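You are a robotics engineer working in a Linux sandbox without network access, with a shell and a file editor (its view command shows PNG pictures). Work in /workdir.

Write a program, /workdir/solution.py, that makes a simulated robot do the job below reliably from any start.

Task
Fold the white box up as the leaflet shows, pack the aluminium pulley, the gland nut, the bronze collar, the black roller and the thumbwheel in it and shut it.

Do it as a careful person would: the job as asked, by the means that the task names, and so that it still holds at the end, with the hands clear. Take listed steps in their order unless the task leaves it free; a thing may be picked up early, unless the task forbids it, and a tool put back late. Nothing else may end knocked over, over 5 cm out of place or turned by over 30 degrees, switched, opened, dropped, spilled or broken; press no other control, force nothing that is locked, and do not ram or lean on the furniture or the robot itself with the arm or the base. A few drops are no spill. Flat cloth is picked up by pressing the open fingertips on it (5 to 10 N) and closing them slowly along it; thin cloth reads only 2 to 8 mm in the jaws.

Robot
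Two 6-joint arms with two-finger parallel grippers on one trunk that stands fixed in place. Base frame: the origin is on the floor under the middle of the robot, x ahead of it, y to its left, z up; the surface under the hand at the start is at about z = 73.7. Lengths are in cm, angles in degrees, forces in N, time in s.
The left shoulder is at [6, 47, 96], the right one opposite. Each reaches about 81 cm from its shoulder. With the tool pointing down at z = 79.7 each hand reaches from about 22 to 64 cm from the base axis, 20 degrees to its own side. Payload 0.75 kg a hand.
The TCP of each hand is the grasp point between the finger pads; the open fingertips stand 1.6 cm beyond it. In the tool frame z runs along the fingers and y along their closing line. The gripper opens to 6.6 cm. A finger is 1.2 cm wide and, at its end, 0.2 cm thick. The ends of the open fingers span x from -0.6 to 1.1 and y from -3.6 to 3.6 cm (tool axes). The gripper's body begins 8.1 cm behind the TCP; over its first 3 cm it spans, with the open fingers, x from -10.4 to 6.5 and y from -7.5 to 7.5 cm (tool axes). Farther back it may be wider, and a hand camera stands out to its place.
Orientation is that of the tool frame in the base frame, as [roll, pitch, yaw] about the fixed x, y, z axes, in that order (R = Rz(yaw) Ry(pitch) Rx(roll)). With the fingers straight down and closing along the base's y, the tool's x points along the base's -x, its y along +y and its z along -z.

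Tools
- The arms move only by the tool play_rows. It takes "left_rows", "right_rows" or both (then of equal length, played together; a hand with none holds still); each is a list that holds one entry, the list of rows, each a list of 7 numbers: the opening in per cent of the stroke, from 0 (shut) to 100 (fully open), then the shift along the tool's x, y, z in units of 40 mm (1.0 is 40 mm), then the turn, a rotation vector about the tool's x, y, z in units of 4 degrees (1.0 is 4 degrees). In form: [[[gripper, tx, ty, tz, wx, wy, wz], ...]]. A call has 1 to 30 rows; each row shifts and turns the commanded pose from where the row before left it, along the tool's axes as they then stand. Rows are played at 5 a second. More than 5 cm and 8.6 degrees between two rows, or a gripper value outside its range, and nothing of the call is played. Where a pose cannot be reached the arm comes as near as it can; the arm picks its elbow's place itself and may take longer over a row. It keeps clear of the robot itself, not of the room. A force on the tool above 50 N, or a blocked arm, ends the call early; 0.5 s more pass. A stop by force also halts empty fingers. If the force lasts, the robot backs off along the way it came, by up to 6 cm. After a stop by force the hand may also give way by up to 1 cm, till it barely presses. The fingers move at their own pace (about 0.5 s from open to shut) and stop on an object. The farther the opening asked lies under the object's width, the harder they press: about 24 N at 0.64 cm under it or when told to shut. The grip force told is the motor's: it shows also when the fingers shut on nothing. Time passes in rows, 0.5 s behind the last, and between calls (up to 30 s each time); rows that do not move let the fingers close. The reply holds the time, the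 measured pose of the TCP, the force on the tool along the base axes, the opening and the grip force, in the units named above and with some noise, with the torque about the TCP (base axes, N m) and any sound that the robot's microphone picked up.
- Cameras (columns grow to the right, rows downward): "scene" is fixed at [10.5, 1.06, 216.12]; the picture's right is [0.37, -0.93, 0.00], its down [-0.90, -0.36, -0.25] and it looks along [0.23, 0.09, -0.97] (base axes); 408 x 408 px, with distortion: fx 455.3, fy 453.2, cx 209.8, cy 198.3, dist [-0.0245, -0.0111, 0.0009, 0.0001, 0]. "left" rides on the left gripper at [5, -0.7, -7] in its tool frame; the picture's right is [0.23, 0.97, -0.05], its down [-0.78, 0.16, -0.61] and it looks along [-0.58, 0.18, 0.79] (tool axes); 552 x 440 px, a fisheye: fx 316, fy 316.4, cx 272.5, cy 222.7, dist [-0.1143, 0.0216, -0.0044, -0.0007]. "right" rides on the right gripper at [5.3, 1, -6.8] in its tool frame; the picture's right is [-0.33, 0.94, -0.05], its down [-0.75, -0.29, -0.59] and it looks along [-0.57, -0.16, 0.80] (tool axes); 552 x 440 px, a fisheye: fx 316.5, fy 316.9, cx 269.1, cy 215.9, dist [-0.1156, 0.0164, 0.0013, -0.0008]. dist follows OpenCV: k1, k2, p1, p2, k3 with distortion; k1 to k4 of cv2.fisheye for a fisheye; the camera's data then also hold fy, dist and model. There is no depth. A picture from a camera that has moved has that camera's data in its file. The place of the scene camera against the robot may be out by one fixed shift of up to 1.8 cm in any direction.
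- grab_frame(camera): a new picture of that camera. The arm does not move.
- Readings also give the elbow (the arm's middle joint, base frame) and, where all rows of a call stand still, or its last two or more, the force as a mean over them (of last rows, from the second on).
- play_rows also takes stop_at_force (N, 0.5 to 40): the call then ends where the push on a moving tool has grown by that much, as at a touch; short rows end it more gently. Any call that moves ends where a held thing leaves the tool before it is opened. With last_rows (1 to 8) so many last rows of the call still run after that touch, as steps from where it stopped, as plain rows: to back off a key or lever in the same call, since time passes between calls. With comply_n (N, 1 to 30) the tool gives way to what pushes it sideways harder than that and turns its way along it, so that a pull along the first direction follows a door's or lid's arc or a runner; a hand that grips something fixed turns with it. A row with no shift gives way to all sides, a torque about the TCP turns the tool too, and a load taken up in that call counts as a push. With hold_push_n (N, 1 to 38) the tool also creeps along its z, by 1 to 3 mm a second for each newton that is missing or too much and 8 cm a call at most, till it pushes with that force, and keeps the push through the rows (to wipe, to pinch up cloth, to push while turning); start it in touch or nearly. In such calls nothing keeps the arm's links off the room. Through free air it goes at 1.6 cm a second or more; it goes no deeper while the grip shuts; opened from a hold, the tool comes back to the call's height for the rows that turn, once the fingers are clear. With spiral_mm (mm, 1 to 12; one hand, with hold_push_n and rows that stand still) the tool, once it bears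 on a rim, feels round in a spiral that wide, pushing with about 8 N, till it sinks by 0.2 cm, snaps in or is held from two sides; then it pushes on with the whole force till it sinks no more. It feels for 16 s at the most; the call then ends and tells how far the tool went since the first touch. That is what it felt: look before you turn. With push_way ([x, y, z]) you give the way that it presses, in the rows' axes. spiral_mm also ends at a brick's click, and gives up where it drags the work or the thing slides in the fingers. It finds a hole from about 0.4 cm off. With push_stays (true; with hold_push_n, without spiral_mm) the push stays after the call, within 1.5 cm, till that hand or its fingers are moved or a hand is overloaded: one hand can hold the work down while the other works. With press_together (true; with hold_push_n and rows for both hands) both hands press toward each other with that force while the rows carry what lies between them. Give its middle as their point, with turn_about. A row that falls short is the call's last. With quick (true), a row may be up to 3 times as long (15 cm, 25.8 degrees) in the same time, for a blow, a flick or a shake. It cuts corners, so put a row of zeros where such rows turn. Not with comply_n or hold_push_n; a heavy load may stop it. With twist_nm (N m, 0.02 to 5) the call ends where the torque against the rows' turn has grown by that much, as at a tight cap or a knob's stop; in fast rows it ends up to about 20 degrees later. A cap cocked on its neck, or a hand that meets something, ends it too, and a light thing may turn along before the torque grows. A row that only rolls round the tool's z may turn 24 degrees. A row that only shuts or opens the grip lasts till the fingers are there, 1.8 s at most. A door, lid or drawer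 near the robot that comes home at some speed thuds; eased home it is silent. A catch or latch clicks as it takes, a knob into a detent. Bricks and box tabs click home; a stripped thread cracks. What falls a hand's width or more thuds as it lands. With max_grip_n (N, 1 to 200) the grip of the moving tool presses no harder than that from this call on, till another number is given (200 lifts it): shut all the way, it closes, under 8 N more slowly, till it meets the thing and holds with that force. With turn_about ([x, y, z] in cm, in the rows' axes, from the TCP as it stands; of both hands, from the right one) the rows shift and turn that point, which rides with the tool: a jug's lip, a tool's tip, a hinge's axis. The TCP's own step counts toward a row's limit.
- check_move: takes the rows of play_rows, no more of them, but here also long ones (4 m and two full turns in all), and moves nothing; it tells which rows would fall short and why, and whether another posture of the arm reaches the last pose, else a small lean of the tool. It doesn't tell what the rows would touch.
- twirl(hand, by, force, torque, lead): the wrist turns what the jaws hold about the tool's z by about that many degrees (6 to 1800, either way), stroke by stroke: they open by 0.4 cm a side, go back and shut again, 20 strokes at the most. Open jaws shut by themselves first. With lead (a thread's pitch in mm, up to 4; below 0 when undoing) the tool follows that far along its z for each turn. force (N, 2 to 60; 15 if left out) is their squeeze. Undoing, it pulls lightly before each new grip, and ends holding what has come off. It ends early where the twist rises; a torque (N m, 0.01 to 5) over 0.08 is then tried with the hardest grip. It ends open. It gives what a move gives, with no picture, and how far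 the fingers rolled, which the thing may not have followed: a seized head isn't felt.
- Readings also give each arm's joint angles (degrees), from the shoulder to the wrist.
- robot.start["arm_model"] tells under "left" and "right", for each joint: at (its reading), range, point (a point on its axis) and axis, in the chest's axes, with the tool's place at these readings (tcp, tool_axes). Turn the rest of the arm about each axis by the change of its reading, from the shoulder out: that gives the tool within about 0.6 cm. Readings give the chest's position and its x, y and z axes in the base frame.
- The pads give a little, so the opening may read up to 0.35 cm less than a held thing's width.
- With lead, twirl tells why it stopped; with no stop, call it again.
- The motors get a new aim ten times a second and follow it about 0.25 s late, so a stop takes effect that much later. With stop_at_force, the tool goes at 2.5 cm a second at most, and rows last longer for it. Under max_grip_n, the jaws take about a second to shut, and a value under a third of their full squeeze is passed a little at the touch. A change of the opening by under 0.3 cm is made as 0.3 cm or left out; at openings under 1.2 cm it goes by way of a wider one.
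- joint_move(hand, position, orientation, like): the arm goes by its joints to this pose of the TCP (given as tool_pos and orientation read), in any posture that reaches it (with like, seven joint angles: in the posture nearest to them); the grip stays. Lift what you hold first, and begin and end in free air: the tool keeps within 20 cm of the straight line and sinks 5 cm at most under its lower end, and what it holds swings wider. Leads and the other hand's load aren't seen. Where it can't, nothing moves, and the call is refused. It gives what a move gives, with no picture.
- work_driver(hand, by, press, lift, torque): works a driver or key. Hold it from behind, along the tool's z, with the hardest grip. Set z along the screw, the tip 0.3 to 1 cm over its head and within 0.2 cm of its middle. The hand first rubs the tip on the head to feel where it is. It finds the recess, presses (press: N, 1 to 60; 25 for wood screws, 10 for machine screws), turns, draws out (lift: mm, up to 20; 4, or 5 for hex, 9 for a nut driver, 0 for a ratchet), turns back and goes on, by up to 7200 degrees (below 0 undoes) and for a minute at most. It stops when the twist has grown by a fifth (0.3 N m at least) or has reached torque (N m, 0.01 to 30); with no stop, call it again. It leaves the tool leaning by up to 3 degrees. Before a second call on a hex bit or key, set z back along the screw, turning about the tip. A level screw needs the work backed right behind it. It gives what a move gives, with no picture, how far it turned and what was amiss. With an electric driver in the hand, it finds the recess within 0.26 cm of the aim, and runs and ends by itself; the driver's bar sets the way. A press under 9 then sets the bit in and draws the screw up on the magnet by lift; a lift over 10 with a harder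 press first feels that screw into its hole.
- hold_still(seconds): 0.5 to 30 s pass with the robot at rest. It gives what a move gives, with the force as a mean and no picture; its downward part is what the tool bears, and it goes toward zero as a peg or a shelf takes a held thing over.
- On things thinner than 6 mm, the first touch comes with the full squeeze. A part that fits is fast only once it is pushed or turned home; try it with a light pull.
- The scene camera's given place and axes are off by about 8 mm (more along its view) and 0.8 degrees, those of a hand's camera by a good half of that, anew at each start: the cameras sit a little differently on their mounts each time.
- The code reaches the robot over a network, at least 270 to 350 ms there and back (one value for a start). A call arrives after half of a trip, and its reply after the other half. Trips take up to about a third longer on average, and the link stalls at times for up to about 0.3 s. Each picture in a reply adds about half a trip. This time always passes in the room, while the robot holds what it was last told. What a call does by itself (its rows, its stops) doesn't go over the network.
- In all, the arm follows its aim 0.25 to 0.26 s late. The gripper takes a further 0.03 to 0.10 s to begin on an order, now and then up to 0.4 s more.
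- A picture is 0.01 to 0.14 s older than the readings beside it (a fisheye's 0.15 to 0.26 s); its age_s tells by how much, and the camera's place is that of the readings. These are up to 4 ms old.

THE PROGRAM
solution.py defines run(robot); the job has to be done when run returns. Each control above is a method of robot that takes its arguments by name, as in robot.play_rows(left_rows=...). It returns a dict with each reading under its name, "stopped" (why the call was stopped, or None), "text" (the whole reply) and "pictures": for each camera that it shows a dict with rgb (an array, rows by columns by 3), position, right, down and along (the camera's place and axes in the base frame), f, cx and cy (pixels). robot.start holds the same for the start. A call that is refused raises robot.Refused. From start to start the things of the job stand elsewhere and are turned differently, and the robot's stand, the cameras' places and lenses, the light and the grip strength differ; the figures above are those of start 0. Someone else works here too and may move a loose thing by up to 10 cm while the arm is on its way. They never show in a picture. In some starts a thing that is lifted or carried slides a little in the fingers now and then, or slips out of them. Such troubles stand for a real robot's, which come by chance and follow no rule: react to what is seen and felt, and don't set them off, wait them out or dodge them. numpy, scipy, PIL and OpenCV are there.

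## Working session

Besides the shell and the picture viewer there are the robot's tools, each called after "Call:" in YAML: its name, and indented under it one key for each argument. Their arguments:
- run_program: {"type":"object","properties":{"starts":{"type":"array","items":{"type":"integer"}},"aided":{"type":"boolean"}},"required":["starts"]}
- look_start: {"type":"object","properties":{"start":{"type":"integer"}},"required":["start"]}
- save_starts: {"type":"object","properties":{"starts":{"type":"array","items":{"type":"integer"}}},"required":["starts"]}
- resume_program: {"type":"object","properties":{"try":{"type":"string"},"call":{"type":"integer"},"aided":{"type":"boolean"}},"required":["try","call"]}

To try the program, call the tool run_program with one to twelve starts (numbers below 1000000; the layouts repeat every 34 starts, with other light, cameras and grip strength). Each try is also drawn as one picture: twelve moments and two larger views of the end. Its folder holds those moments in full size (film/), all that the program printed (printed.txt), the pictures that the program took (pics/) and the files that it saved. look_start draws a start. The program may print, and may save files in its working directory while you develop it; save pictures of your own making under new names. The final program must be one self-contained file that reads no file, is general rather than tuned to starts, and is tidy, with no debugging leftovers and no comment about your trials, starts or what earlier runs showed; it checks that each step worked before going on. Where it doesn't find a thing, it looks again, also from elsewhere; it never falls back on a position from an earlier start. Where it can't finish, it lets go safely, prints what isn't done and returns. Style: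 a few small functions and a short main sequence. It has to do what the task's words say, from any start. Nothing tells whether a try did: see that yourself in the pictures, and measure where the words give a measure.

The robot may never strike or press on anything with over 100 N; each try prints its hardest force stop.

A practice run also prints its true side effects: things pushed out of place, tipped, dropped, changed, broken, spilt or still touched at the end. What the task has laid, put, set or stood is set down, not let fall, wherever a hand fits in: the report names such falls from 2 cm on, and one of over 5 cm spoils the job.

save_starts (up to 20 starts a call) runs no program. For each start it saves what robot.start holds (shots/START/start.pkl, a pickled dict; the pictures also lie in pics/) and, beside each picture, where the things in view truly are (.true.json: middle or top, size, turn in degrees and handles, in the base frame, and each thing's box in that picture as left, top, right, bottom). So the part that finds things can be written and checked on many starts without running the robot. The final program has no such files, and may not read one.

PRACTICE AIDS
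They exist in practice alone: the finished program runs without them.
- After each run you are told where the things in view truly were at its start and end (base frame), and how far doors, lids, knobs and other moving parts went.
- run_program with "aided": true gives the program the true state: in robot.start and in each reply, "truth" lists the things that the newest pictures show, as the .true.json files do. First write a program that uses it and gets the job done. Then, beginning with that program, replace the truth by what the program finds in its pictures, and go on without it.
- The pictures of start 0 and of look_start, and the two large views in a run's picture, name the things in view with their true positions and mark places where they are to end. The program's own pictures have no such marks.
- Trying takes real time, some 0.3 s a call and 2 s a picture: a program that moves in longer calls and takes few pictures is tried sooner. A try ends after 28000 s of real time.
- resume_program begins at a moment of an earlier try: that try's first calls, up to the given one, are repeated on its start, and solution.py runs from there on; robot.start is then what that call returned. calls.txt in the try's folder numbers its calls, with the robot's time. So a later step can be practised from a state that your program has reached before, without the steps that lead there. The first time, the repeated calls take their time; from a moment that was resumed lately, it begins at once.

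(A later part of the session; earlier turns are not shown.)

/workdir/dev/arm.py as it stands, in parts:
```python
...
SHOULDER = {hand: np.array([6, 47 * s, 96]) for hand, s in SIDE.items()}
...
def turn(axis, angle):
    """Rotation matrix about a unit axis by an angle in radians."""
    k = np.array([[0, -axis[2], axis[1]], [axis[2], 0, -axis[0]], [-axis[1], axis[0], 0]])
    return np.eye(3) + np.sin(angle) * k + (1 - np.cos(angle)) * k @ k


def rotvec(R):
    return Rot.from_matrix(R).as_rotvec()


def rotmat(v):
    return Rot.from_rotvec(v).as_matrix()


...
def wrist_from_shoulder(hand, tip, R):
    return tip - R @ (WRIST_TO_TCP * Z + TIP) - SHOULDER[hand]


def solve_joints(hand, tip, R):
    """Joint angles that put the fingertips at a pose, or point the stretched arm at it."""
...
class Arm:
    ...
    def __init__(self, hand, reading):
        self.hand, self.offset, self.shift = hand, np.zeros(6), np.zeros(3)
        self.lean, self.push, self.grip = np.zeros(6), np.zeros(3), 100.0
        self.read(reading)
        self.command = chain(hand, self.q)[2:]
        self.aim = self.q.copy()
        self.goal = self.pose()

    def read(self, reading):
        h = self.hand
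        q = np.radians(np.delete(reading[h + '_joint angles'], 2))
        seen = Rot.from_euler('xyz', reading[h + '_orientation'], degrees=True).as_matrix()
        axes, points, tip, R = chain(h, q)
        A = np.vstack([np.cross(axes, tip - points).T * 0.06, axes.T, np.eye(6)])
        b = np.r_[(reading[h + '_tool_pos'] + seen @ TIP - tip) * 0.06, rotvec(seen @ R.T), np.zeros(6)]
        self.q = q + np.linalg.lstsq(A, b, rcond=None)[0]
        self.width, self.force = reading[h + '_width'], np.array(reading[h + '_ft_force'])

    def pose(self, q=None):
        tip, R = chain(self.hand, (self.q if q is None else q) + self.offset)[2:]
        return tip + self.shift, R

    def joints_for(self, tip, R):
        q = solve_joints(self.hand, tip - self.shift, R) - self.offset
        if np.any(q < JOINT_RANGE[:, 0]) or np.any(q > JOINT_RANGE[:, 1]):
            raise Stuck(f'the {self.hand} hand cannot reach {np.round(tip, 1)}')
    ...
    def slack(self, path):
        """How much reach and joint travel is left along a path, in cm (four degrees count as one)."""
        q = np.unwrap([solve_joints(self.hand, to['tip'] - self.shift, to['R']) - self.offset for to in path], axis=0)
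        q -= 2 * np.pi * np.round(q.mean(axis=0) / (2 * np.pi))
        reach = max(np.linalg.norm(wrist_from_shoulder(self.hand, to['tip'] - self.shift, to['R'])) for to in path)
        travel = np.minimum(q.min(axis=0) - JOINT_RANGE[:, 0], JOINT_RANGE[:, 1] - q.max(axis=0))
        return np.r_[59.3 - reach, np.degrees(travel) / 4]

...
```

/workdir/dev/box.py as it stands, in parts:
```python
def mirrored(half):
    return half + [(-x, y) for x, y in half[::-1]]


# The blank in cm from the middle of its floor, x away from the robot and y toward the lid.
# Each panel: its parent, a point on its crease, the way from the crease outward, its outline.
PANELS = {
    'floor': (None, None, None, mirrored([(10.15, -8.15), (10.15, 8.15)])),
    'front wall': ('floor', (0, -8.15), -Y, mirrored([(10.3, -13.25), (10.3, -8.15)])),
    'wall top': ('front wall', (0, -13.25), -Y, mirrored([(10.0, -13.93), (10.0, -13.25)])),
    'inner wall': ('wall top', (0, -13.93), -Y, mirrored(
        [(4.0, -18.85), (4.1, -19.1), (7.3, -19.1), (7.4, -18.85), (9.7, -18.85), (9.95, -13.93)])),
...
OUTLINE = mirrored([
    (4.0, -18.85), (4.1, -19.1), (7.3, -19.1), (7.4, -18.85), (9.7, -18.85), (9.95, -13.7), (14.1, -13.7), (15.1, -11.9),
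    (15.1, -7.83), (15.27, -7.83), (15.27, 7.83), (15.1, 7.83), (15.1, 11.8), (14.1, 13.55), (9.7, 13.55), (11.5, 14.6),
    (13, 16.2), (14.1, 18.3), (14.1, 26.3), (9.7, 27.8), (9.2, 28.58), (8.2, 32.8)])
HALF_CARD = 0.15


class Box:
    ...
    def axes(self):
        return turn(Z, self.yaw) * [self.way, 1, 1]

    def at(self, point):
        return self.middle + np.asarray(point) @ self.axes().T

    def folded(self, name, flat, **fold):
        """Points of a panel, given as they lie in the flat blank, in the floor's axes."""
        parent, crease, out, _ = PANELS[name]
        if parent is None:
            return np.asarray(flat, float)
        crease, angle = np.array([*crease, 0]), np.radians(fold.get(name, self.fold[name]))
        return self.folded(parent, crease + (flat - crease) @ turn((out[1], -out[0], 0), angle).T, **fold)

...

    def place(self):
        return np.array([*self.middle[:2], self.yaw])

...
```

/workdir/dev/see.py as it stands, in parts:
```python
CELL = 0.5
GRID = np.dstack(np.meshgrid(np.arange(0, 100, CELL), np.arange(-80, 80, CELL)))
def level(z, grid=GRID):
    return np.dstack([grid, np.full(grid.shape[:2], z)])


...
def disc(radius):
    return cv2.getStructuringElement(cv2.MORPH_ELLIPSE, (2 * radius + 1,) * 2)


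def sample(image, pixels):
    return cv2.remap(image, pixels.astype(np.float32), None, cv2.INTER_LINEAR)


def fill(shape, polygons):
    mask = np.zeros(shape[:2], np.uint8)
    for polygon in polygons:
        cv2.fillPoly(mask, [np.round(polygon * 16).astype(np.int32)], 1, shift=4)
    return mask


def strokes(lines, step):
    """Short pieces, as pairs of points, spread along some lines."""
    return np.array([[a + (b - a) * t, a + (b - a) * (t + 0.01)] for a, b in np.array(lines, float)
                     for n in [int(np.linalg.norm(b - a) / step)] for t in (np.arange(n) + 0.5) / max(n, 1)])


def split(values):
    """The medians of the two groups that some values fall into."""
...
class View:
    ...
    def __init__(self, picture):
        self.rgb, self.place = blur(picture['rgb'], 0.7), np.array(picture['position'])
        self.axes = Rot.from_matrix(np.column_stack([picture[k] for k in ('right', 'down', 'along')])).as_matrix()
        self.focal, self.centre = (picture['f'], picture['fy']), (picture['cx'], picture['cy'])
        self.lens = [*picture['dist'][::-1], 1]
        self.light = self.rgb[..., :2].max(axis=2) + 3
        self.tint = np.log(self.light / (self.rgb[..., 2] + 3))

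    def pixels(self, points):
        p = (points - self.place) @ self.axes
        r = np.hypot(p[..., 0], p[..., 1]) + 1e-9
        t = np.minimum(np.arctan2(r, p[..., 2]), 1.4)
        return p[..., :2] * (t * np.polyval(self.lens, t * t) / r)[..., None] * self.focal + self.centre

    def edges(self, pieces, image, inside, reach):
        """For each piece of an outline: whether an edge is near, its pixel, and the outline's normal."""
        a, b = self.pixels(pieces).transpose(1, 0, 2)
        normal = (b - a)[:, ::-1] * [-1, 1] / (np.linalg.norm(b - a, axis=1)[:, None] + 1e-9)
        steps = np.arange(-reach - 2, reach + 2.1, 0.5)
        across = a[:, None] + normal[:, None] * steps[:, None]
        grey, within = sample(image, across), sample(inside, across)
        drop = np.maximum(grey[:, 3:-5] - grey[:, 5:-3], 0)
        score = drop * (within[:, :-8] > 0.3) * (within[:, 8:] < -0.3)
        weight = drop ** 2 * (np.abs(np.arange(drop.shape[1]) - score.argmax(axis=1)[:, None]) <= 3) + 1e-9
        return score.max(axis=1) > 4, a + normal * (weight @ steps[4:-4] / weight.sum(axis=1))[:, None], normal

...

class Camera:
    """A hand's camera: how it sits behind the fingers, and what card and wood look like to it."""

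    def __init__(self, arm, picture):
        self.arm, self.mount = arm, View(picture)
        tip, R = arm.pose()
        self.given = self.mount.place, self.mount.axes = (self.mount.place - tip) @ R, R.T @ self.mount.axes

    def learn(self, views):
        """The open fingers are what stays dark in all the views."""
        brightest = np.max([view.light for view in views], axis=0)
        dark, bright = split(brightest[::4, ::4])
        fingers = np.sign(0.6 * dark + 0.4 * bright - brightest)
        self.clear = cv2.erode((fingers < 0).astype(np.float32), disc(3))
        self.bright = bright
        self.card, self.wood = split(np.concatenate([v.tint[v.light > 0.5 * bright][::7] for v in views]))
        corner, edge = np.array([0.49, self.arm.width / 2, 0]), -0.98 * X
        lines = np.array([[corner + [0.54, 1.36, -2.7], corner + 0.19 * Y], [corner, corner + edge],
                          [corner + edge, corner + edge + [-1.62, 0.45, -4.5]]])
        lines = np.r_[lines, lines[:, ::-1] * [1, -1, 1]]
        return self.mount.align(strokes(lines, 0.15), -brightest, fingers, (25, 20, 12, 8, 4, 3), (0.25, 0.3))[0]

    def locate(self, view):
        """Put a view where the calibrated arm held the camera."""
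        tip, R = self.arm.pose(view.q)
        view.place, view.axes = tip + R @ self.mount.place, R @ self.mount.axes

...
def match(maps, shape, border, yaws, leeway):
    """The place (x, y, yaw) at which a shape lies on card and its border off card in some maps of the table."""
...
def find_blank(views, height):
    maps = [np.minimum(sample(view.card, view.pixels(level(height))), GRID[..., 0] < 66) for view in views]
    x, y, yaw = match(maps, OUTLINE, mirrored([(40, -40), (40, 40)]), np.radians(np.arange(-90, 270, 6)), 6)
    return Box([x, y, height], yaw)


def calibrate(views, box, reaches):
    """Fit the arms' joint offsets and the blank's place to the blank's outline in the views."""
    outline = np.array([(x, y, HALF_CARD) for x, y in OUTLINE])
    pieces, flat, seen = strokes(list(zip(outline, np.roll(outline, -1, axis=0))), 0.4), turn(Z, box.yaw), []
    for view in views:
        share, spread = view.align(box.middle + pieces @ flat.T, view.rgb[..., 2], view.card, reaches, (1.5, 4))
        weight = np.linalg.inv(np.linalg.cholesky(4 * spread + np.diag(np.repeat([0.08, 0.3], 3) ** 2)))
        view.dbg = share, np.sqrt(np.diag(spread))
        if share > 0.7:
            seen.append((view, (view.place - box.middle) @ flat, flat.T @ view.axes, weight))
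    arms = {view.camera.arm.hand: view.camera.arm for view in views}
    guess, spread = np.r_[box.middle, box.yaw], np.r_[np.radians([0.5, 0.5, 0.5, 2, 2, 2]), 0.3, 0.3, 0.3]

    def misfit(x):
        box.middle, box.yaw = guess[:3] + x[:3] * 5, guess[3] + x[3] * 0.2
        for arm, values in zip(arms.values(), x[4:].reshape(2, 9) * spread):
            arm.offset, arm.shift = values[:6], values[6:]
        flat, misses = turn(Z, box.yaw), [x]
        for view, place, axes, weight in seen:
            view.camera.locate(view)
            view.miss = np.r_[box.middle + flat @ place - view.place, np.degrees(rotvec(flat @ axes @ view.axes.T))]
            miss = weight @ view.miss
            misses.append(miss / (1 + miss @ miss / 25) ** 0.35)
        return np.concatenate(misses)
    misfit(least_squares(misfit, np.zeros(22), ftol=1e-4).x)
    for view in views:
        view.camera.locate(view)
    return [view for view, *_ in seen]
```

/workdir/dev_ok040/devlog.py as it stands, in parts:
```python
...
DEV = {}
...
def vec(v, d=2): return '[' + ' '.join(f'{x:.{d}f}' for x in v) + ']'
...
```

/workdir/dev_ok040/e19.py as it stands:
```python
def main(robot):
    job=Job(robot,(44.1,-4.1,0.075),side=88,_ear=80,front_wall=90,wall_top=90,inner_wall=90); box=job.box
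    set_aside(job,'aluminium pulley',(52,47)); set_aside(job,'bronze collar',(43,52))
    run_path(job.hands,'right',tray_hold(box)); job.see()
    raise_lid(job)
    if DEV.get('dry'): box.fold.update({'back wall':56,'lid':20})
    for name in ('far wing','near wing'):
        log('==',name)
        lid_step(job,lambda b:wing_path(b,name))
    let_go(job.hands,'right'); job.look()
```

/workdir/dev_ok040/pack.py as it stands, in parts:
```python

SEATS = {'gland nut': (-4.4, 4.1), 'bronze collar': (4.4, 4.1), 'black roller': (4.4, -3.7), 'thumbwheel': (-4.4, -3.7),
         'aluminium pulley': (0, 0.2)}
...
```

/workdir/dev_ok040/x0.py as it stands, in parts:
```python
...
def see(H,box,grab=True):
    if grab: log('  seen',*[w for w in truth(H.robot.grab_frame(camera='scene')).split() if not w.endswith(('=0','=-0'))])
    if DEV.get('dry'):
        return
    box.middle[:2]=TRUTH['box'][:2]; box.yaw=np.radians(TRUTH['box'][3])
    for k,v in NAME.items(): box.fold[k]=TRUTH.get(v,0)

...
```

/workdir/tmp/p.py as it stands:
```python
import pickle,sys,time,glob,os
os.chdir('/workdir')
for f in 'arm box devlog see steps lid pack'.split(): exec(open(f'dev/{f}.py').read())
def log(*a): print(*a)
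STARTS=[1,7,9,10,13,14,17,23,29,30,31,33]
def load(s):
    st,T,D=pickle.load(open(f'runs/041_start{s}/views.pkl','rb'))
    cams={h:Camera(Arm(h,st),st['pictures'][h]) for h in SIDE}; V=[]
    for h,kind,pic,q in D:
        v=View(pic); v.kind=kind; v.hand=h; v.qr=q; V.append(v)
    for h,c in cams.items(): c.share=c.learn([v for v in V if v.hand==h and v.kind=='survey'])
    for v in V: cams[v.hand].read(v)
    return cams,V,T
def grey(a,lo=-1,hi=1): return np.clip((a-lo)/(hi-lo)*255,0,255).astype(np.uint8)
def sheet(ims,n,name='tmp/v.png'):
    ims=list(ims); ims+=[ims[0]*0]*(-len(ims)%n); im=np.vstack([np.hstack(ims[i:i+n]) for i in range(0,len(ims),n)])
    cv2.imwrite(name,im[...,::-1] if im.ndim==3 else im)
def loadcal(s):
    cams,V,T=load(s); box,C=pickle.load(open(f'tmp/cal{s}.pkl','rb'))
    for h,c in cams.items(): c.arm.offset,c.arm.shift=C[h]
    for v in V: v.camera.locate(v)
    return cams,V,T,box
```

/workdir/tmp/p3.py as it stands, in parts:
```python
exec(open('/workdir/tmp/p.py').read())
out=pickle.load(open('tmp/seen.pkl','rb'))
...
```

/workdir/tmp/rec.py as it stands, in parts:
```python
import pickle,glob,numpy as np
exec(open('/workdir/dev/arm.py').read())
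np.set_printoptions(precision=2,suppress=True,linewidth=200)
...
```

```bash
cd /workdir
python - <<'EOF'
s=open('dev/arm.py').read()
s=s.replace("""        self.hand, self.offset, self.shift = hand, np.zeros(6), np.zeros(3)
""","""        self.hand = hand
        self.adjust(np.zeros(11))
""")
s=s.replace("""    def read(self, reading):""","""    def adjust(self, errors):
        \"\"\"Set the joints' offsets and the base's tilt and shift, each in units of its usual size.\"\"\"
        self.offset = errors[:6] * np.radians([0.6, 0.5, 0.5, 2.5, 2, 2.5])
        self.tilt = rotmat(np.radians([*errors[6:8], 0]) * 0.25)
        self.shift = errors[8:] * 0.3 + SHOULDER[self.hand] - self.tilt @ SHOULDER[self.hand]

    def read(self, reading):""")
s=s.replace("""        return tip + self.shift, R

    def joints_for(self, tip, R):
        q = solve_joints(self.hand, tip - self.shift, R) - self.offset
""","""        return self.tilt @ tip + self.shift, self.tilt @ R

    def ideal(self, tip, R, **_):
        return self.hand, (tip - self.shift) @ self.tilt, self.tilt.T @ R

    def joints_for(self, tip, R):
        q = solve_joints(*self.ideal(tip, R)) - self.offset
""")
s=s.replace("solve_joints(self.hand, to['tip'] - self.shift, to['R'])","solve_joints(*self.ideal(**to))").replace("wrist_from_shoulder(self.hand, to['tip'] - self.shift, to['R'])","wrist_from_shoulder(*self.ideal(**to))")
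open('dev/arm.py','w').write(s)
s=open('dev/see.py').read()
a=s.index("    def edges(self"); b=s.index("class Camera")
s=s[:a]+'''    def edges(self, pieces, reach):
        """Which pieces of an outline have an edge near them, those edges' pixels, and their normals."""
        a, b = self.pixels(pieces).transpose(1, 0, 2)
        normal = (b - a)[:, ::-1] * [-1, 1] / (np.linalg.norm(b - a, axis=1)[:, None] + 1e-9)
        steps = np.arange(-reach - 2, reach + 2.1, 0.5)
        across = a[:, None] + normal[:, None] * steps[:, None]
        grey, card = sample(self.grey, across), sample(self.card, across)
        drop = np.maximum(grey[:, 3:-5] - grey[:, 5:-3], 0)
        score = drop * (card[:, :-8] > 0.3) * (card[:, 8:] < -0.3)
        weight = drop ** 2 * (np.abs(np.arange(drop.shape[1]) - score.argmax(axis=1)[:, None]) <= 3) + 1e-9
        found = score.max(axis=1) > 4
        return found, (a + normal * (weight @ steps[4:-4] / weight.sum(axis=1))[:, None])[found], normal[found]


def align(views, arrange, values, reaches):
    """Fit the values with which arrange(values) lays an outline on the edges in the views."""
    for reach in reaches:
        pieces = arrange(values)
        edges = [view.edges(pieces, reach) for view in views]

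        def misfit(x):
            points = arrange(x)[:, 0]
            return np.concatenate([np.sum((view.pixels(points[found]) - edge) * normal, axis=1)
                                   for view, (found, edge, normal) in zip(views, edges)])
        miss, unity = misfit(values), np.eye(len(values))
        slope, step = np.array([misfit(values + 0.001 * e) - miss for e in unity]) / 0.001, 0 * values
        for _ in range(8):
            weighted = slope / ((reach / 5) ** 2 + (miss + step @ slope) ** 2) / 2
            step = -np.linalg.solve(weighted @ slope.T + unity, weighted @ miss + values)
        values = values + step
    miss = misfit(values)
    DEV['miss'] = miss, edges
    return values, np.mean(np.abs(np.append(miss, 9)) < 1.5)


'''+s[b:]
s=s.replace("""        self.light = self.rgb[..., :2].max(axis=2) + 3
        self.tint = np.log(self.light / (self.rgb[..., 2] + 3))
""","""        self.light, self.grey = self.rgb[..., :2].max(axis=2) + 3, self.rgb[..., 2] + 3
        self.tint = np.log(self.light / self.grey)
""")
a=s.index("        lines = np.r_[lines, lines[:, ::-1]"); b=s.index("    def locate(self")
s=s[:a]+'''        pieces = strokes(np.r_[lines, lines[:, ::-1] * [1, -1, 1]], 0.15)
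        self.mount.grey, self.mount.card = -brightest, fingers

        def arrange(x):
            self.mount.place, self.mount.axes = self.given[0] + 0.4 * x[:3], rotmat(0.006 * x[3:]) @ self.given[1]
            return pieces
        return align([self.mount], arrange, np.zeros(6), (25, 20, 12, 8, 4, 3))[1]

'''+s[b:]
a=s.index("def calibrate(")
s=s[:a]+'''def calibrate(arms, views, box, errors, reaches):
    """Fit both arms' errors and the blank's place to the blank's outline in the views."""
    outline = np.array([(x, y, HALF_CARD) for x, y in OUTLINE])
    pieces, middle, yaw = strokes(list(zip(outline, np.roll(outline, -1, axis=0))), 0.4), box.middle, box.yaw

    def arrange(x):
        box.middle, box.yaw = middle + 5 * x[:3], yaw + 0.2 * x[3]
        for arm, own in zip(arms, x[4:].reshape(2, -1)):
            arm.adjust(own)
        for view in views:
            view.camera.locate(view)
        return box.middle + pieces @ turn(Z, box.yaw).T
    values, share = align(views, arrange, np.r_[np.zeros(4), errors], reaches)
    return values[4:], share
'''
open('dev/see.py','w').write(s)
s=open('tmp/p.py').read()
s=s.replace("    for v in V: cams[v.hand].read(v)\n","    for v in V: cams[v.hand].read(v); v.q=v.q+0.41*(v.qr-v.q)\n").replace("for h,c in cams.items(): c.arm.offset,c.arm.shift=C[h]","for c,e in zip(cams.values(),C.reshape(2,-1)): c.arm.adjust(e)")
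open('tmp/p.py','w').write(s)
EOF
cat > tmp/p1.py <<'EOF'
exec(open('/workdir/tmp/p.py').read())
ims=[]
for s in STARTS:
    t0=time.time(); cams,V,T=load(s); S=[v for v in V if v.kind=='survey']; arms=[c.arm for c in cams.values()]
    box=find_blank(S,74); t1=time.time()
    e,n1=calibrate(arms,S,box,np.zeros(22),(40,30,20,12,6,3)); c1=vec([*box.middle,box.yaw*57.3],1)
    e,n2=calibrate(arms,V,box,e,(30,15,8,4,3,3))
    print(s,T['white box']['centre'],T['white box']['yaw'],c1,vec([*box.middle,box.yaw*57.3],1),vec([n1,n2,np.median(np.abs(DEV['miss'][0]))]),f'{time.time()-t1:.1f}',f'{np.abs(e).max():.1f}')
    for h,c in cams.items():
        ims.append(cv2.resize(grey([v for v in S if v.hand==h][3].card),(230,183),interpolation=cv2.INTER_AREA))
    pickle.dump((box,e),open(f'tmp/cal{s}.pkl','wb'))
sheet(ims,6)
EOF
python tmp/p1.py
```

```text
1 [33.2, -3.9, 74.5] -13.0 [33.5 -4.2 74.5 -13.8] [33.4 -4.2 74.5 -13.7] [0.98 0.97 0.32] 0.9 1.1
7 [46.7, -8.4, 75.0] 19.0 [46.1 -8.1 75.2 19.7] [45.9 -7.9 75.0 19.7] [0.99 0.97 0.34] 0.9 2.0
9 [40.4, -12.7, 73.2] 38.0 [40.8 -12.6 73.1 38.7] [40.8 -12.4 73.3 38.7] [0.99 0.98 0.30] 0.8 2.6
10 [43.3, 2.2, 73.2] 0.0 [43.8 2.2 73.3 -0.5] [43.7 2.3 73.3 -0.4] [0.99 0.95 0.36] 0.8 1.3
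13 [44.9, -10.0, 73.6] 39.0 [44.7 -10.0 73.4 38.9] [44.5 -10.0 73.7 38.7] [0.99 0.98 0.27] 0.8 2.4
14 [44.0, -3.3, 75.0] 174.0 [44.6 -3.2 75.0 174.0] [44.5 -3.3 74.9 173.9] [0.99 0.96 0.34] 0.9 2.0
17 [36.5, -3.3, 73.3] -16.0 [36.5 -3.7 73.5 -16.8] [36.2 -3.6 73.4 -16.7] [0.97 0.91 0.49] 0.9 1.3
23 [38.5, -10.9, 73.3] 44.0 [38.3 -11.2 73.1 43.9] [38.2 -11.2 73.3 43.8] [0.99 0.94 0.41] 0.9 2.1
29 [32.9, -18.2, 73.9] -11.0 [33.4 -18.4 74.1 -11.3] [33.3 -18.2 74.0 -11.1] [0.98 0.97 0.29] 0.8 1.4
30 [35.9, -4.0, 73.4] 1.0 [36.0 -3.8 73.1 1.0] [35.8 -3.7 73.4 1.1] [0.98 0.95 0.32] 0.9 2.4
31 [45.8, -13.9, 74.4] -155.0 [46.2 -14.3 74.5 205.0] [46.1 -14.3 74.6 204.9] [0.99 0.94 0.39] 0.8 2.2
33 [36.2, -4.0, 73.9] -14.0 [36.1 -4.0 73.9 -14.3] [35.9 -4.0 74.0 -14.2] [0.98 0.96 0.35] 0.8 1.9
```

```bash
cd /workdir && sed -i 's/(13, 16.2), (14.1, 18.3), (14.1, 26.3), (9.7, 27.8), (9.2, 28.58), (8.2, 32.8)\])/(13, 16.25), (14.1, 18.55), (14.1, 26.3), (9.7, 27.8), (9.7, 28.58), (9.2, 28.58), (8.2, 32.8)])/' dev/box.py && cat >> dev/see.py <<'EOF'


class Leaflet:
    """The leaflet's stand, which the hands and the box keep clear of."""

    def __init__(self, views, box):
        ground = level(box.middle[2])
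        card = sum(sample(view.card * (1 - view.silhouette(box)), view.pixels(ground)) for view in views)
        x, y, yaw = match([np.clip(card, -1, 1)], mirrored([(2, -21), (2, 21)]), [(-5, -24), (2, -24), (2, 24), (-5, 24)],
                          np.radians(np.arange(-70, 71, 2)), 0)
        self.axes = turn(Z, yaw)
        self.foot = [x, y, box.middle[2]] - 2 * self.axes[:, 0]

    def gap(self, points):
        x, y, z = ((points - self.foot) @ self.axes).T
        beyond = np.array([0.45 * z - 0.89 * x, np.abs(y) - 21, z - 27])
        return np.linalg.norm(np.maximum(beyond, 0), axis=0) + np.minimum(beyond.max(axis=0), 0)

    def mask(self, view):
        corners = [(x, y, z) for x, z in ((-0.7, 0), (13, 28), (21, 0)) for y in np.linspace(-22, 22, 5)]
        hull = cv2.convexHull(view.pixels(self.foot + corners @ self.axes.T).astype(np.float32))
        return fill(view.card.shape, [hull[:, 0]])
EOF
python - <<'EOF'
s=open('/workdir/dev/see.py').read()
s=s.replace('''    def edges(self''','''    def silhouette(self, box):
        """The pixels that the white faces of the box cover."""
        faces = []
        for points, normal in box.faces():
            faces.append(points + HALF_CARD * normal * np.sign(normal @ (self.place - points[0])))
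        pixels = self.pixels(np.concatenate(faces))
        return fill(self.card.shape, np.split(pixels, np.cumsum([len(face) for face in faces])[:-1]))

    def edges(self''')
open('/workdir/dev/see.py','w').write(s)
s=open('/workdir/dev/box.py').read()
s=s.replace('''    def place(self):''','''    def faces(self):
        """For each panel: points round its rim, and its normal."""
        for name, rim in RIMS.items():
            points = self.at(self.folded(name, np.r_[rim, [rim[0] + Z]]))
            yield points[:-1], points[-1] - points[0]

    def place(self):''')
s=s.replace('''HALF_CARD = 0.15
''','''HALF_CARD = 0.15
RIMS = {name: rim([(x, y, 0) for x, y in panel[3]]) for name, panel in PANELS.items()}
''')
s=s.replace('''

# The blank in cm''','''

def rim(corners, step=3):
    """Points round a polygon, at most a step apart."""
    return np.concatenate([np.linspace(a, b, int(np.linalg.norm(b - a) / step) + 1, endpoint=False)
                           for a, b in zip(np.array(corners), np.roll(corners, -1, axis=0))])


# The blank in cm''')
open('/workdir/dev/box.py','w').write(s)
EOF
cat > tmp/p4.py <<'EOF'
exec(open('/workdir/tmp/p.py').read())
ims=[]
for s in STARTS:
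    cams,V,T,box=loadcal(s); S=[v for v in V if v.kind=='survey']; L=Leaflet(S,box); print(s,L.foot,round(np.degrees(rotvec(L.axes))[2]))
    g=level(box.middle[2]+1); W=[sample(v.camera.clear,v.pixels(g))/np.linalg.norm(g-v.place,axis=2)**6 for v in S]
    im=(sum(sample(v.rgb,v.pixels(g))*w[...,None] for v,w in zip(S,W))/(sum(W)[...,None]+1e-30)).astype(np.uint8)
    px=lambda p:tuple(((p[:2]-GRID[0,0])/CELL).round().astype(int))
    cv2.line(im,px(L.foot+21*L.axes[:,1]),px(L.foot-21*L.axes[:,1]),(255,0,0),1)
    ims.append(im.transpose(1,0,2)[::-1,::-1])
sheet(ims,4)
EOF
python tmp/p4.py
```

```text
1 [61.51  3.71 74.49] -6
7 [71.6  -2.12 75.03] 18
9 [61.5  -9.86 73.3 ] -4
10 [67.01 10.29 73.25] 6
13 [73.1   0.38 73.7 ] 18
14 [70.1   7.12 74.89] -18
17 [63.1  -2.38 73.4 ] -18
23 [65.5  -2.86 73.33] -4
29 [ 60.04 -25.08  74.02] -12
30 [55.1   5.38 73.39] 18
31 [ 72.   -25.64  74.56] 4
33 [62.   -4.57 73.97] 2
```

View /workdir/tmp/v.png

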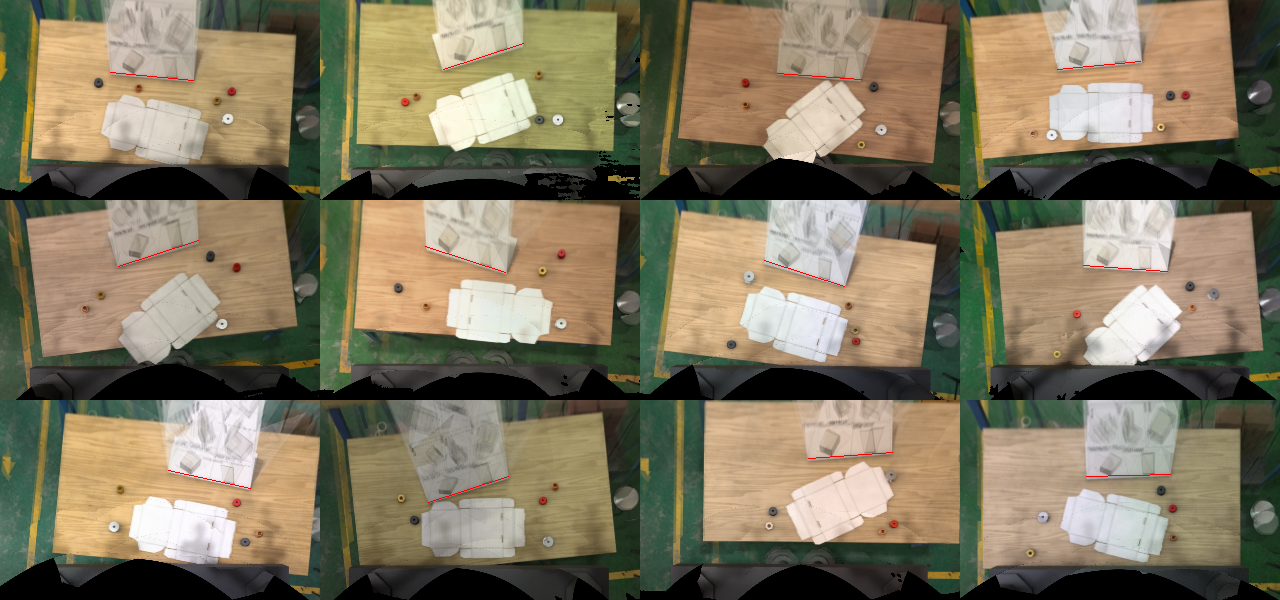

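```bash
cd /workdir && cat > tmp/p5.py <<'EOF'
exec(open('/workdir/tmp/p.py').read())
ims=[];F={n:[] for n in SEATS}
for s in STARTS:
    cams,V,T,box=loadcal(s); b=T['white box']
    for n in SEATS:
        p=box.middle+turn(Z,box.yaw-np.radians(b['yaw']))@(np.array(T[n]['centre'])-b['centre'])
        g=level(p[2],p[:2]+np.dstack(np.meshgrid(*[np.arange(-28,28)*.125]*2)))
        C=sorted([v for v in V if v.kind!='again' and sample(v.camera.clear,v.pixels(g)).min()>.5],key=lambda v:np.linalg.norm(v.place-p)**2/(v.place[2]-p[2]))
        ims.append(np.vstack([np.hstack([sample(v.rgb,v.pixels(g)).astype(np.uint8) for v in (C*4)[i:i+2]]) for i in(0,2)]))
ims=[ims[i*5+j] for j in range(5) for i in range(12)]
sheet(ims,12)
EOF
python tmp/p5.py
```

```text
(no output)
```

View /workdir/tmp/v.png

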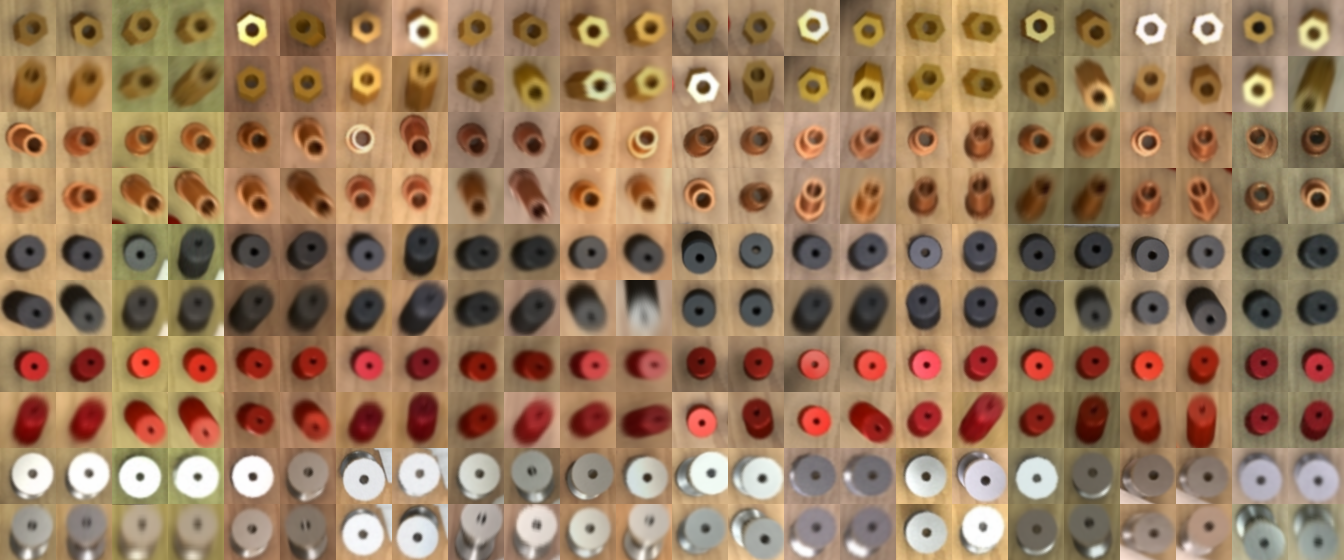

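```bash
cd /workdir && cat >> dev/see.py <<'EOF'


# For each part: the radii of its top face's rim and of its hole, and its seat in the box.
PARTS = {'gland nut': (1.8, 0.7, (-4.4, 4.1)), 'bronze collar': (1.4, 0.9, (4.4, 4.1)), 'black roller': (2.1, 0.35, (4.4, -3.7)),
         'thumbwheel': (1.8, 0.3, (-4.4, -3.7)), 'aluminium pulley': (2.5, 0.45, (0, 0.2))}
PART_HEIGHT = 1.8


def edge_field(views, points):
    """The edges that the views show on a grid of points, as complex numbers of twice their direction."""
    total, weights = 0, 0.15
    for view in views:
        pixels, away = view.pixels(points), np.linalg.norm(points - view.place, axis=2)
        dy, dx = np.gradient(np.log(sample(view.rgb, pixels) + 10), axis=(0, 1))
        edges = np.sum((dx + 1j * dy) ** 2, axis=2)
        weight = sample(view.camera.clear, pixels) * (40 * (view.place[2] - points[0, 0, 2]) / away ** 2) ** 3
        total, weights = total + weight * edges / (np.abs(edges) + 0.01), weights + weight
    return total / weights


def find_parts(views, names, middle, span):
    """Where the rims and holes of the named parts show within a span round a point of the ground."""
    x, y = np.meshgrid(*[np.arange(-s - 3, s + 3, 0.15) for s in span])
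    points = middle + level(PART_HEIGHT, np.dstack([x, y]))
    field, offsets = edge_field(views, points), np.add.outer(*np.outer([1j, 1], np.arange(-20, 21) * 0.15)) + 1e-9

    def ring(radius):
        weight = np.exp(-((np.abs(offsets) - radius) / 0.12) ** 2)
        kernel = weight / weight.sum() * offsets / offsets.conj()
        return np.maximum(cv2.filter2D(field.real, -1, kernel.real) + cv2.filter2D(field.imag, -1, kernel.imag), 0)
    scores, found = np.array([(ring(PARTS[name][0]) ** 2 * ring(PARTS[name][1])) ** (1 / 3) for name in names]), {}
    DEV['scores'] = scores.copy(), points, ring
    while scores.max() > 0.25:
        k, i, j = np.unravel_index(scores.argmax(), scores.shape)
        found[names[k]] = points[i, j] - PART_HEIGHT * Z
        scores[k] = scores[:, np.hypot(x - x[i, j], y - y[i, j]) < 3] = 0
    return found
EOF
cat >> tmp/p.py <<'EOF'
def truepos(T,box,n):
    b=T['white box']; return box.middle+turn(Z,box.yaw-np.radians(b['yaw']))@(np.array(T[n]['centre'])-b['centre'])
EOF
cat > tmp/p5.py <<'EOF'
exec(open('/workdir/tmp/p.py').read())
N=list(PARTS); RR=np.arange(.2,2.8,.1); prof={n:[] for n in N}; conf=[]
for s in STARTS:
    cams,V,T,box=loadcal(s); S=[v for v in V if v.kind=='survey']; t=time.time()
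    f=find_parts(S,N,np.array([50,0,box.middle[2]-.15]),(32,62)); t=time.time()-t; sc,P,ring=DEV['scores']
    D=np.array([np.linalg.norm((P-truepos(T,box,n))[...,:2],axis=2) for n in N])
    print(s,f'{t:.1f}',vec([np.linalg.norm((f.get(n,0)-truepos(T,box,n))[:2]) for n in N],1),vec([sc[k][D[k]<1].max() for k in range(5)]),vec([sc[k][D.min(0)>3].max() for k in range(5)]))
    conf.append([[sc[k][D[j]<2].max() for k in range(5)] for j in range(5)])
    if s<14:
        rs=np.array([ring(r) for r in RR])
        for k,n in enumerate(N): prof[n].append(rs[:,D[k]<1][:,sc[k][D[k]<1].argmax()])
print(np.mean(conf,0)); print(vec(RR,1))
for n in N: print(vec(np.mean(prof[n],0),1),n)
EOF
python tmp/p5.py
```

```text
1 0.8 [0.2 0.2 0.4 0.3 0.3] [0.52 0.51 0.68 0.66 0.75] [0.14 0.21 0.18 0.15 0.16]
7 0.8 [0.2 0.5 0.2 0.2 0.2] [0.41 0.50 0.65 0.76 0.74] [0.16 0.19 0.18 0.15 0.17]
9 0.7 [0.1 0.5 0.3 0.1 0.1] [0.61 0.53 0.61 0.52 0.66] [0.23 0.27 0.17 0.19 0.19]
10 0.8 [0.1 0.3 0.1 0.1 0.3] [0.69 0.54 0.67 0.66 0.78] [0.20 0.23 0.23 0.19 0.25]
13 0.8 [0.3 0.1 0.3 0.2 0.2] [0.49 0.59 0.47 0.54 0.77] [0.18 0.25 0.16 0.17 0.17]
14 0.8 [0.2 0.1 0.2 0.1 0.0] [0.54 0.54 0.65 0.38 0.72] [0.16 0.22 0.14 0.14 0.16]
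17 0.8 [0.2 0.2 0.2 0.1 0.1] [0.55 0.55 0.66 0.71 0.55] [0.19 0.20 0.15 0.19 0.18]
23 0.8 [0.1 0.1 0.2 0.1 0.0] [0.61 0.48 0.63 0.74 0.46] [0.17 0.21 0.21 0.18 0.20]
29 0.8 [0.1 0.1 0.1 0.1 0.2] [0.53 0.47 0.63 0.71 0.78] [0.16 0.19 0.14 0.19 0.15]
30 0.8 [0.2 0.1 0.1 0.1 0.1] [0.65 0.49 0.75 0.73 0.62] [0.18 0.20 0.21 0.15 0.15]
31 0.8 [0.1 0.2 0.1 0.3 0.2] [0.70 0.49 0.67 0.68 0.35] [0.17 0.24 0.18 0.19 0.15]
33 0.9 [0.3 0.0 0.1 0.0 0.2] [0.66 0.59 0.69 0.75 0.60] [0.13 0.19 0.14 0.15 0.13]
[[0.58 0.4  0.35 0.39 0.21]
 [0.37 0.52 0.25 0.31 0.19]
 [0.55 0.25 0.65 0.59 0.38]
 [0.49 0.33 0.48 0.65 0.29]
 [0.13 0.13 0.24 0.15 0.65]]
[0.2 0.3 0.4 0.5 0.6 0.7 0.8 0.9 1.0 1.1 1.2 1.3 1.4 1.5 1.6 1.7 1.8 1.9 2.0 2.1 2.2 2.3 2.4 2.5 2.6 2.7]
[0.1 0.1 0.2 0.4 0.5 0.7 0.8 0.8 0.6 0.4 0.2 0.1 0.2 0.3 0.4 0.5 0.5 0.4 0.3 0.2 0.2 0.2 0.1 0.1 0.1 0.1] gland nut
[0.0 0.1 0.1 0.3 0.4 0.6 0.7 0.7 0.7 0.6 0.5 0.5 0.5 0.4 0.3 0.2 0.1 0.1 0.1 0.1 0.1 0.1 0.1 0.1 0.1 0.1] bronze collar
[0.6 0.7 0.7 0.7 0.6 0.5 0.3 0.2 0.1 0.0 0.0 0.0 0.1 0.2 0.3 0.4 0.5 0.6 0.6 0.6 0.5 0.4 0.3 0.3 0.2 0.2] black roller
[0.6 0.6 0.7 0.6 0.5 0.3 0.1 0.1 0.1 0.1 0.2 0.3 0.4 0.6 0.6 0.6 0.6 0.6 0.5 0.4 0.3 0.2 0.2 0.2 0.2 0.2] thumbwheel
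[0.5 0.7 0.8 0.8 0.8 0.7 0.4 0.2 0.1 0.0 0.0 0.0 0.0 0.0 0.0 0.0 0.0 0.0 0.0 0.1 0.2 0.4 0.6 0.7 0.7 0.6] aluminium pulley
```

```bash
cd /workdir && python - <<'EOF'
s=open('/workdir/dev/see.py').read()
a=s.index("# For each part: the radii")
s=s[:a]+'''def mosaic(views, points, show):
    """The mean of show(colours) over the views, on a level grid of points; colours are logarithms against the wood."""
    total, weights = 0, 0.05
    for view in views:
        pixels, away = view.pixels(points), np.linalg.norm(points - view.place, axis=2)
        weight = sample(view.camera.clear, pixels) * (40 * (view.place[2] - points[0, 0, 2]) / away ** 2) ** 3
        total = total + weight[..., None] * show(np.log((sample(view.rgb, pixels) + 10) / (view.camera.wood_rgb + 10)))
        weights = weights + weight[..., None]
    return total / weights


class Table:
    """The outline of the table's top."""

    def __init__(self, views, box):
        r, g, b = mosaic(views, level(box.middle[2]), lambda colours: colours + 1).transpose(2, 0, 1) - 1
        wood = (np.abs(r - g) < 0.12) & (np.abs(g - b) < 0.2) & (g > -0.6) & (GRID[..., 0] < 85)
        self.hull = cv2.convexHull(GRID[cv2.morphologyEx(wood.astype(np.uint8), cv2.MORPH_OPEN, disc(8)) > 0].astype(np.float32))

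    def inside(self, points):
        return np.array([cv2.pointPolygonTest(self.hull, (p[0], p[1]), True) for p in points])


# For each part: the radii of its top face's rim and of its hole, its colour against the wood, and its seat in the box.
PARTS = {
    'gland nut': (1.75, 0.82, (0, 0, 0), (-4.4, 4.1)),
    'bronze collar': (1.35, 0.9, (0, 0, 0), (4.4, 4.1)),
    'black roller': (2.07, 0.37, (0, 0, 0), (4.4, -3.7)),
    'thumbwheel': (1.77, 0.35, (0, 0, 0), (-4.4, -3.7)),
    'aluminium pulley': (2.52, 0.5, (0, 0, 0), (0, 0.2)),
}
PART_HEIGHT = 1.8


def with_edges(colours):
    """Colours followed by their edges, which are vectors at twice the edge's direction."""
    dy, dx = np.gradient(colours, axis=(0, 1))
    edges = np.sum((dx + 1j * dy) ** 2, axis=2)
    edges /= cv2.dilate(np.abs(edges), disc(1)) + 0.005
    return np.dstack([colours, edges.real, edges.imag])


def find_parts(views, middle, span):
    """Where the parts' rims, holes and colours show within a span round a point of the ground."""
    x, y = np.meshgrid(*[np.arange(-s - 3, s + 3, 0.15) for s in span])
    points = middle + level(PART_HEIGHT, np.dstack([x, y]))
    picture, offsets = mosaic(views, points, with_edges), np.add.outer(*np.outer([1j, 1], np.arange(-20, 21) * 0.15)) + 1e-9

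    def ring(radius):
        weight = np.exp(-((np.abs(offsets) - radius) / 0.12) ** 2)
        return weight / weight.sum()

    def roundness(radius):
        kernel = ring(radius) * offsets / offsets.conj()
        return np.maximum(cv2.filter2D(picture[..., 3], -1, kernel.real) + cv2.filter2D(picture[..., 4], -1, kernel.imag), 0)

    def score(outer, hole, colour, _):
        off = cv2.filter2D(picture[..., :3], -1, ring((outer + hole) / 2)) - colour
        DEV.setdefault('col', []).append(off)
        return (roundness(outer) ** 2 * roundness(hole)) ** (1 / 3)
    DEV['col'] = []
    scores, found = np.array([score(*part) for part in PARTS.values()]), {}
    DEV['scores'] = scores.copy(), points, roundness
    while scores.max() > 0.25:
        k, i, j = np.unravel_index(scores.argmax(), scores.shape)
        found[list(PARTS)[k]] = points[i, j] - PART_HEIGHT * Z
        scores[k] = scores[:, np.hypot(x - x[i, j], y - y[i, j]) < 3] = 0
    return found
'''
s=s.replace('''        corner, edge = np.array([0.49''','''        self.wood_rgb = np.median(np.concatenate([v.rgb[(v.light > 0.5 * bright) & (v.tint > self.wood)][::7] for v in views]), axis=0)
        corner, edge = np.array([0.49''').replace("(v.tint > self.wood)","(np.abs(v.tint - self.wood) < 0.05)")
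open('/workdir/dev/see.py','w').write(s)
EOF
cat > tmp/p5.py <<'EOF'
exec(open('/workdir/tmp/p.py').read())
N=list(PARTS); conf=[];col=[];ims=[]
for s in STARTS:
    cams,V,T,box=loadcal(s); S=[v for v in V if v.kind=='survey']; t=time.time()
    f=find_parts(S,np.array([50,0,box.middle[2]-.15]),(32,62)); t=time.time()-t; sc,P,ring=DEV['scores']
    D=np.array([np.linalg.norm((P-truepos(T,box,n))[...,:2],axis=2) for n in N])
    tb=Table(S,box); r=cv2.minAreaRect(tb.hull)
    print(s,f'{t:.1f}',vec([np.linalg.norm((f.get(n,0)-truepos(T,box,n))[:2]) for n in N],1),vec([sc[k][D[k]<1].max() for k in range(5)]),vec([sc[k][D.min(0)>3].max() for k in range(5)]),vec(sorted(r[1]),0),vec(40-tb.inside([[40,0]]),1))
    conf.append([[sc[k][D[j]<2].max() for k in range(5)] for j in range(5)])
    col.append([DEV['col'][k][D[k]<1][sc[k][D[k]<1].argmax()] for k in range(5)])
print(np.mean(conf,0)); C=np.array(col)@np.array([[1,-1,0],[0,1,-1],[1,0,0]]).T; print(np.c_[C.mean(0),C.std(0),C.min(0),C.max(0)])
EOF
python tmp/p5.py
```

```text
1 1.2 [0.2 0.2 0.4 0.3 0.3] [0.52 0.43 0.60 0.55 0.65] [0.14 0.20 0.17 0.14 0.15] [67 132] [18.2]
7 1.2 [0.2 0.5 0.2 0.2 0.2] [0.46 0.43 0.57 0.64 0.59] [0.14 0.18 0.17 0.14 0.14] [60 130] [26.0]
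9 1.3 [0.1 0.5 0.3 0.1 0.1] [0.54 0.41 0.56 0.42 0.54] [0.18 0.21 0.17 0.15 0.18] [67 129] [24.6]
10 1.2 [0.1 0.3 0.1 0.1 0.3] [0.56 0.42 0.59 0.55 0.67] [0.21 0.23 0.16 0.20 0.21] [64 130] [26.1]
13 1.1 [0.3 0.2 0.3 0.3 0.2] [0.51 0.46 0.47 0.47 0.64] [0.16 0.19 0.16 0.14 0.15] [64 130] [28.2]
14 1.1 [0.1 0.1 0.2 0.2 0.0] [0.49 0.39 0.59 0.42 0.63] [0.16 0.21 0.15 0.17 0.15] [57 130] [31.4]
17 1.1 [0.2 0.2 0.2 0.1 0.1] [0.50 0.43 0.53 0.53 0.52] [0.20 0.22 0.16 0.22 0.16] [67 135] [17.5]
23 1.1 [0.1 0.1 0.2 0.1 0.0] [0.54 0.39 0.57 0.59 0.47] [0.19 0.19 0.22 0.18 0.17] [68 131] [19.5]
29 1.1 [0.1 0.1 0.1 0.1 0.2] [0.54 0.39 0.50 0.56 0.64] [0.17 0.21 0.16 0.19 0.14] [71 130] [18.5]
30 1.1 [0.2 0.1 0.1 0.1 0.1] [0.53 0.41 0.61 0.60 0.55] [0.12 0.16 0.19 0.12 0.14] [68 133] [18.3]
31 1.1 [0.1 0.2 0.1 0.3 0.2] [0.57 0.41 0.55 0.53 0.41] [0.17 0.22 0.17 0.17 0.15] [56 128] [28.9]
33 1.1 [0.3 0.0 0.1 0.0 0.2] [0.55 0.45 0.58 0.59 0.58] [0.14 0.20 0.14 0.15 0.11] [69 130] [16.5]
[[0.52 0.27 0.31 0.32 0.18]
 [0.31 0.42 0.22 0.26 0.16]
 [0.28 0.19 0.56 0.45 0.25]
 [0.29 0.24 0.33 0.54 0.19]
 [0.1  0.11 0.15 0.1  0.57]]
[[ 0.01  0.28  0.01  0.08  0.15  0.18 -0.09 -0.06 -0.3   0.16  0.47  0.27]
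 [ 0.18  0.12 -0.06  0.07  0.07  0.1   0.03 -0.05 -0.25  0.27  0.23  0.1 ]
 [-0.16 -0.29 -0.77  0.05  0.06  0.12 -0.23 -0.38 -0.92 -0.05 -0.2  -0.5 ]
 [ 0.99 -0.11 -0.03  0.14  0.2   0.15  0.62 -0.4  -0.27  1.15  0.26  0.25]
 [-0.15 -0.26  0.06  0.07  0.07  0.19 -0.23 -0.41 -0.31 -0.01 -0.17  0.33]]
```

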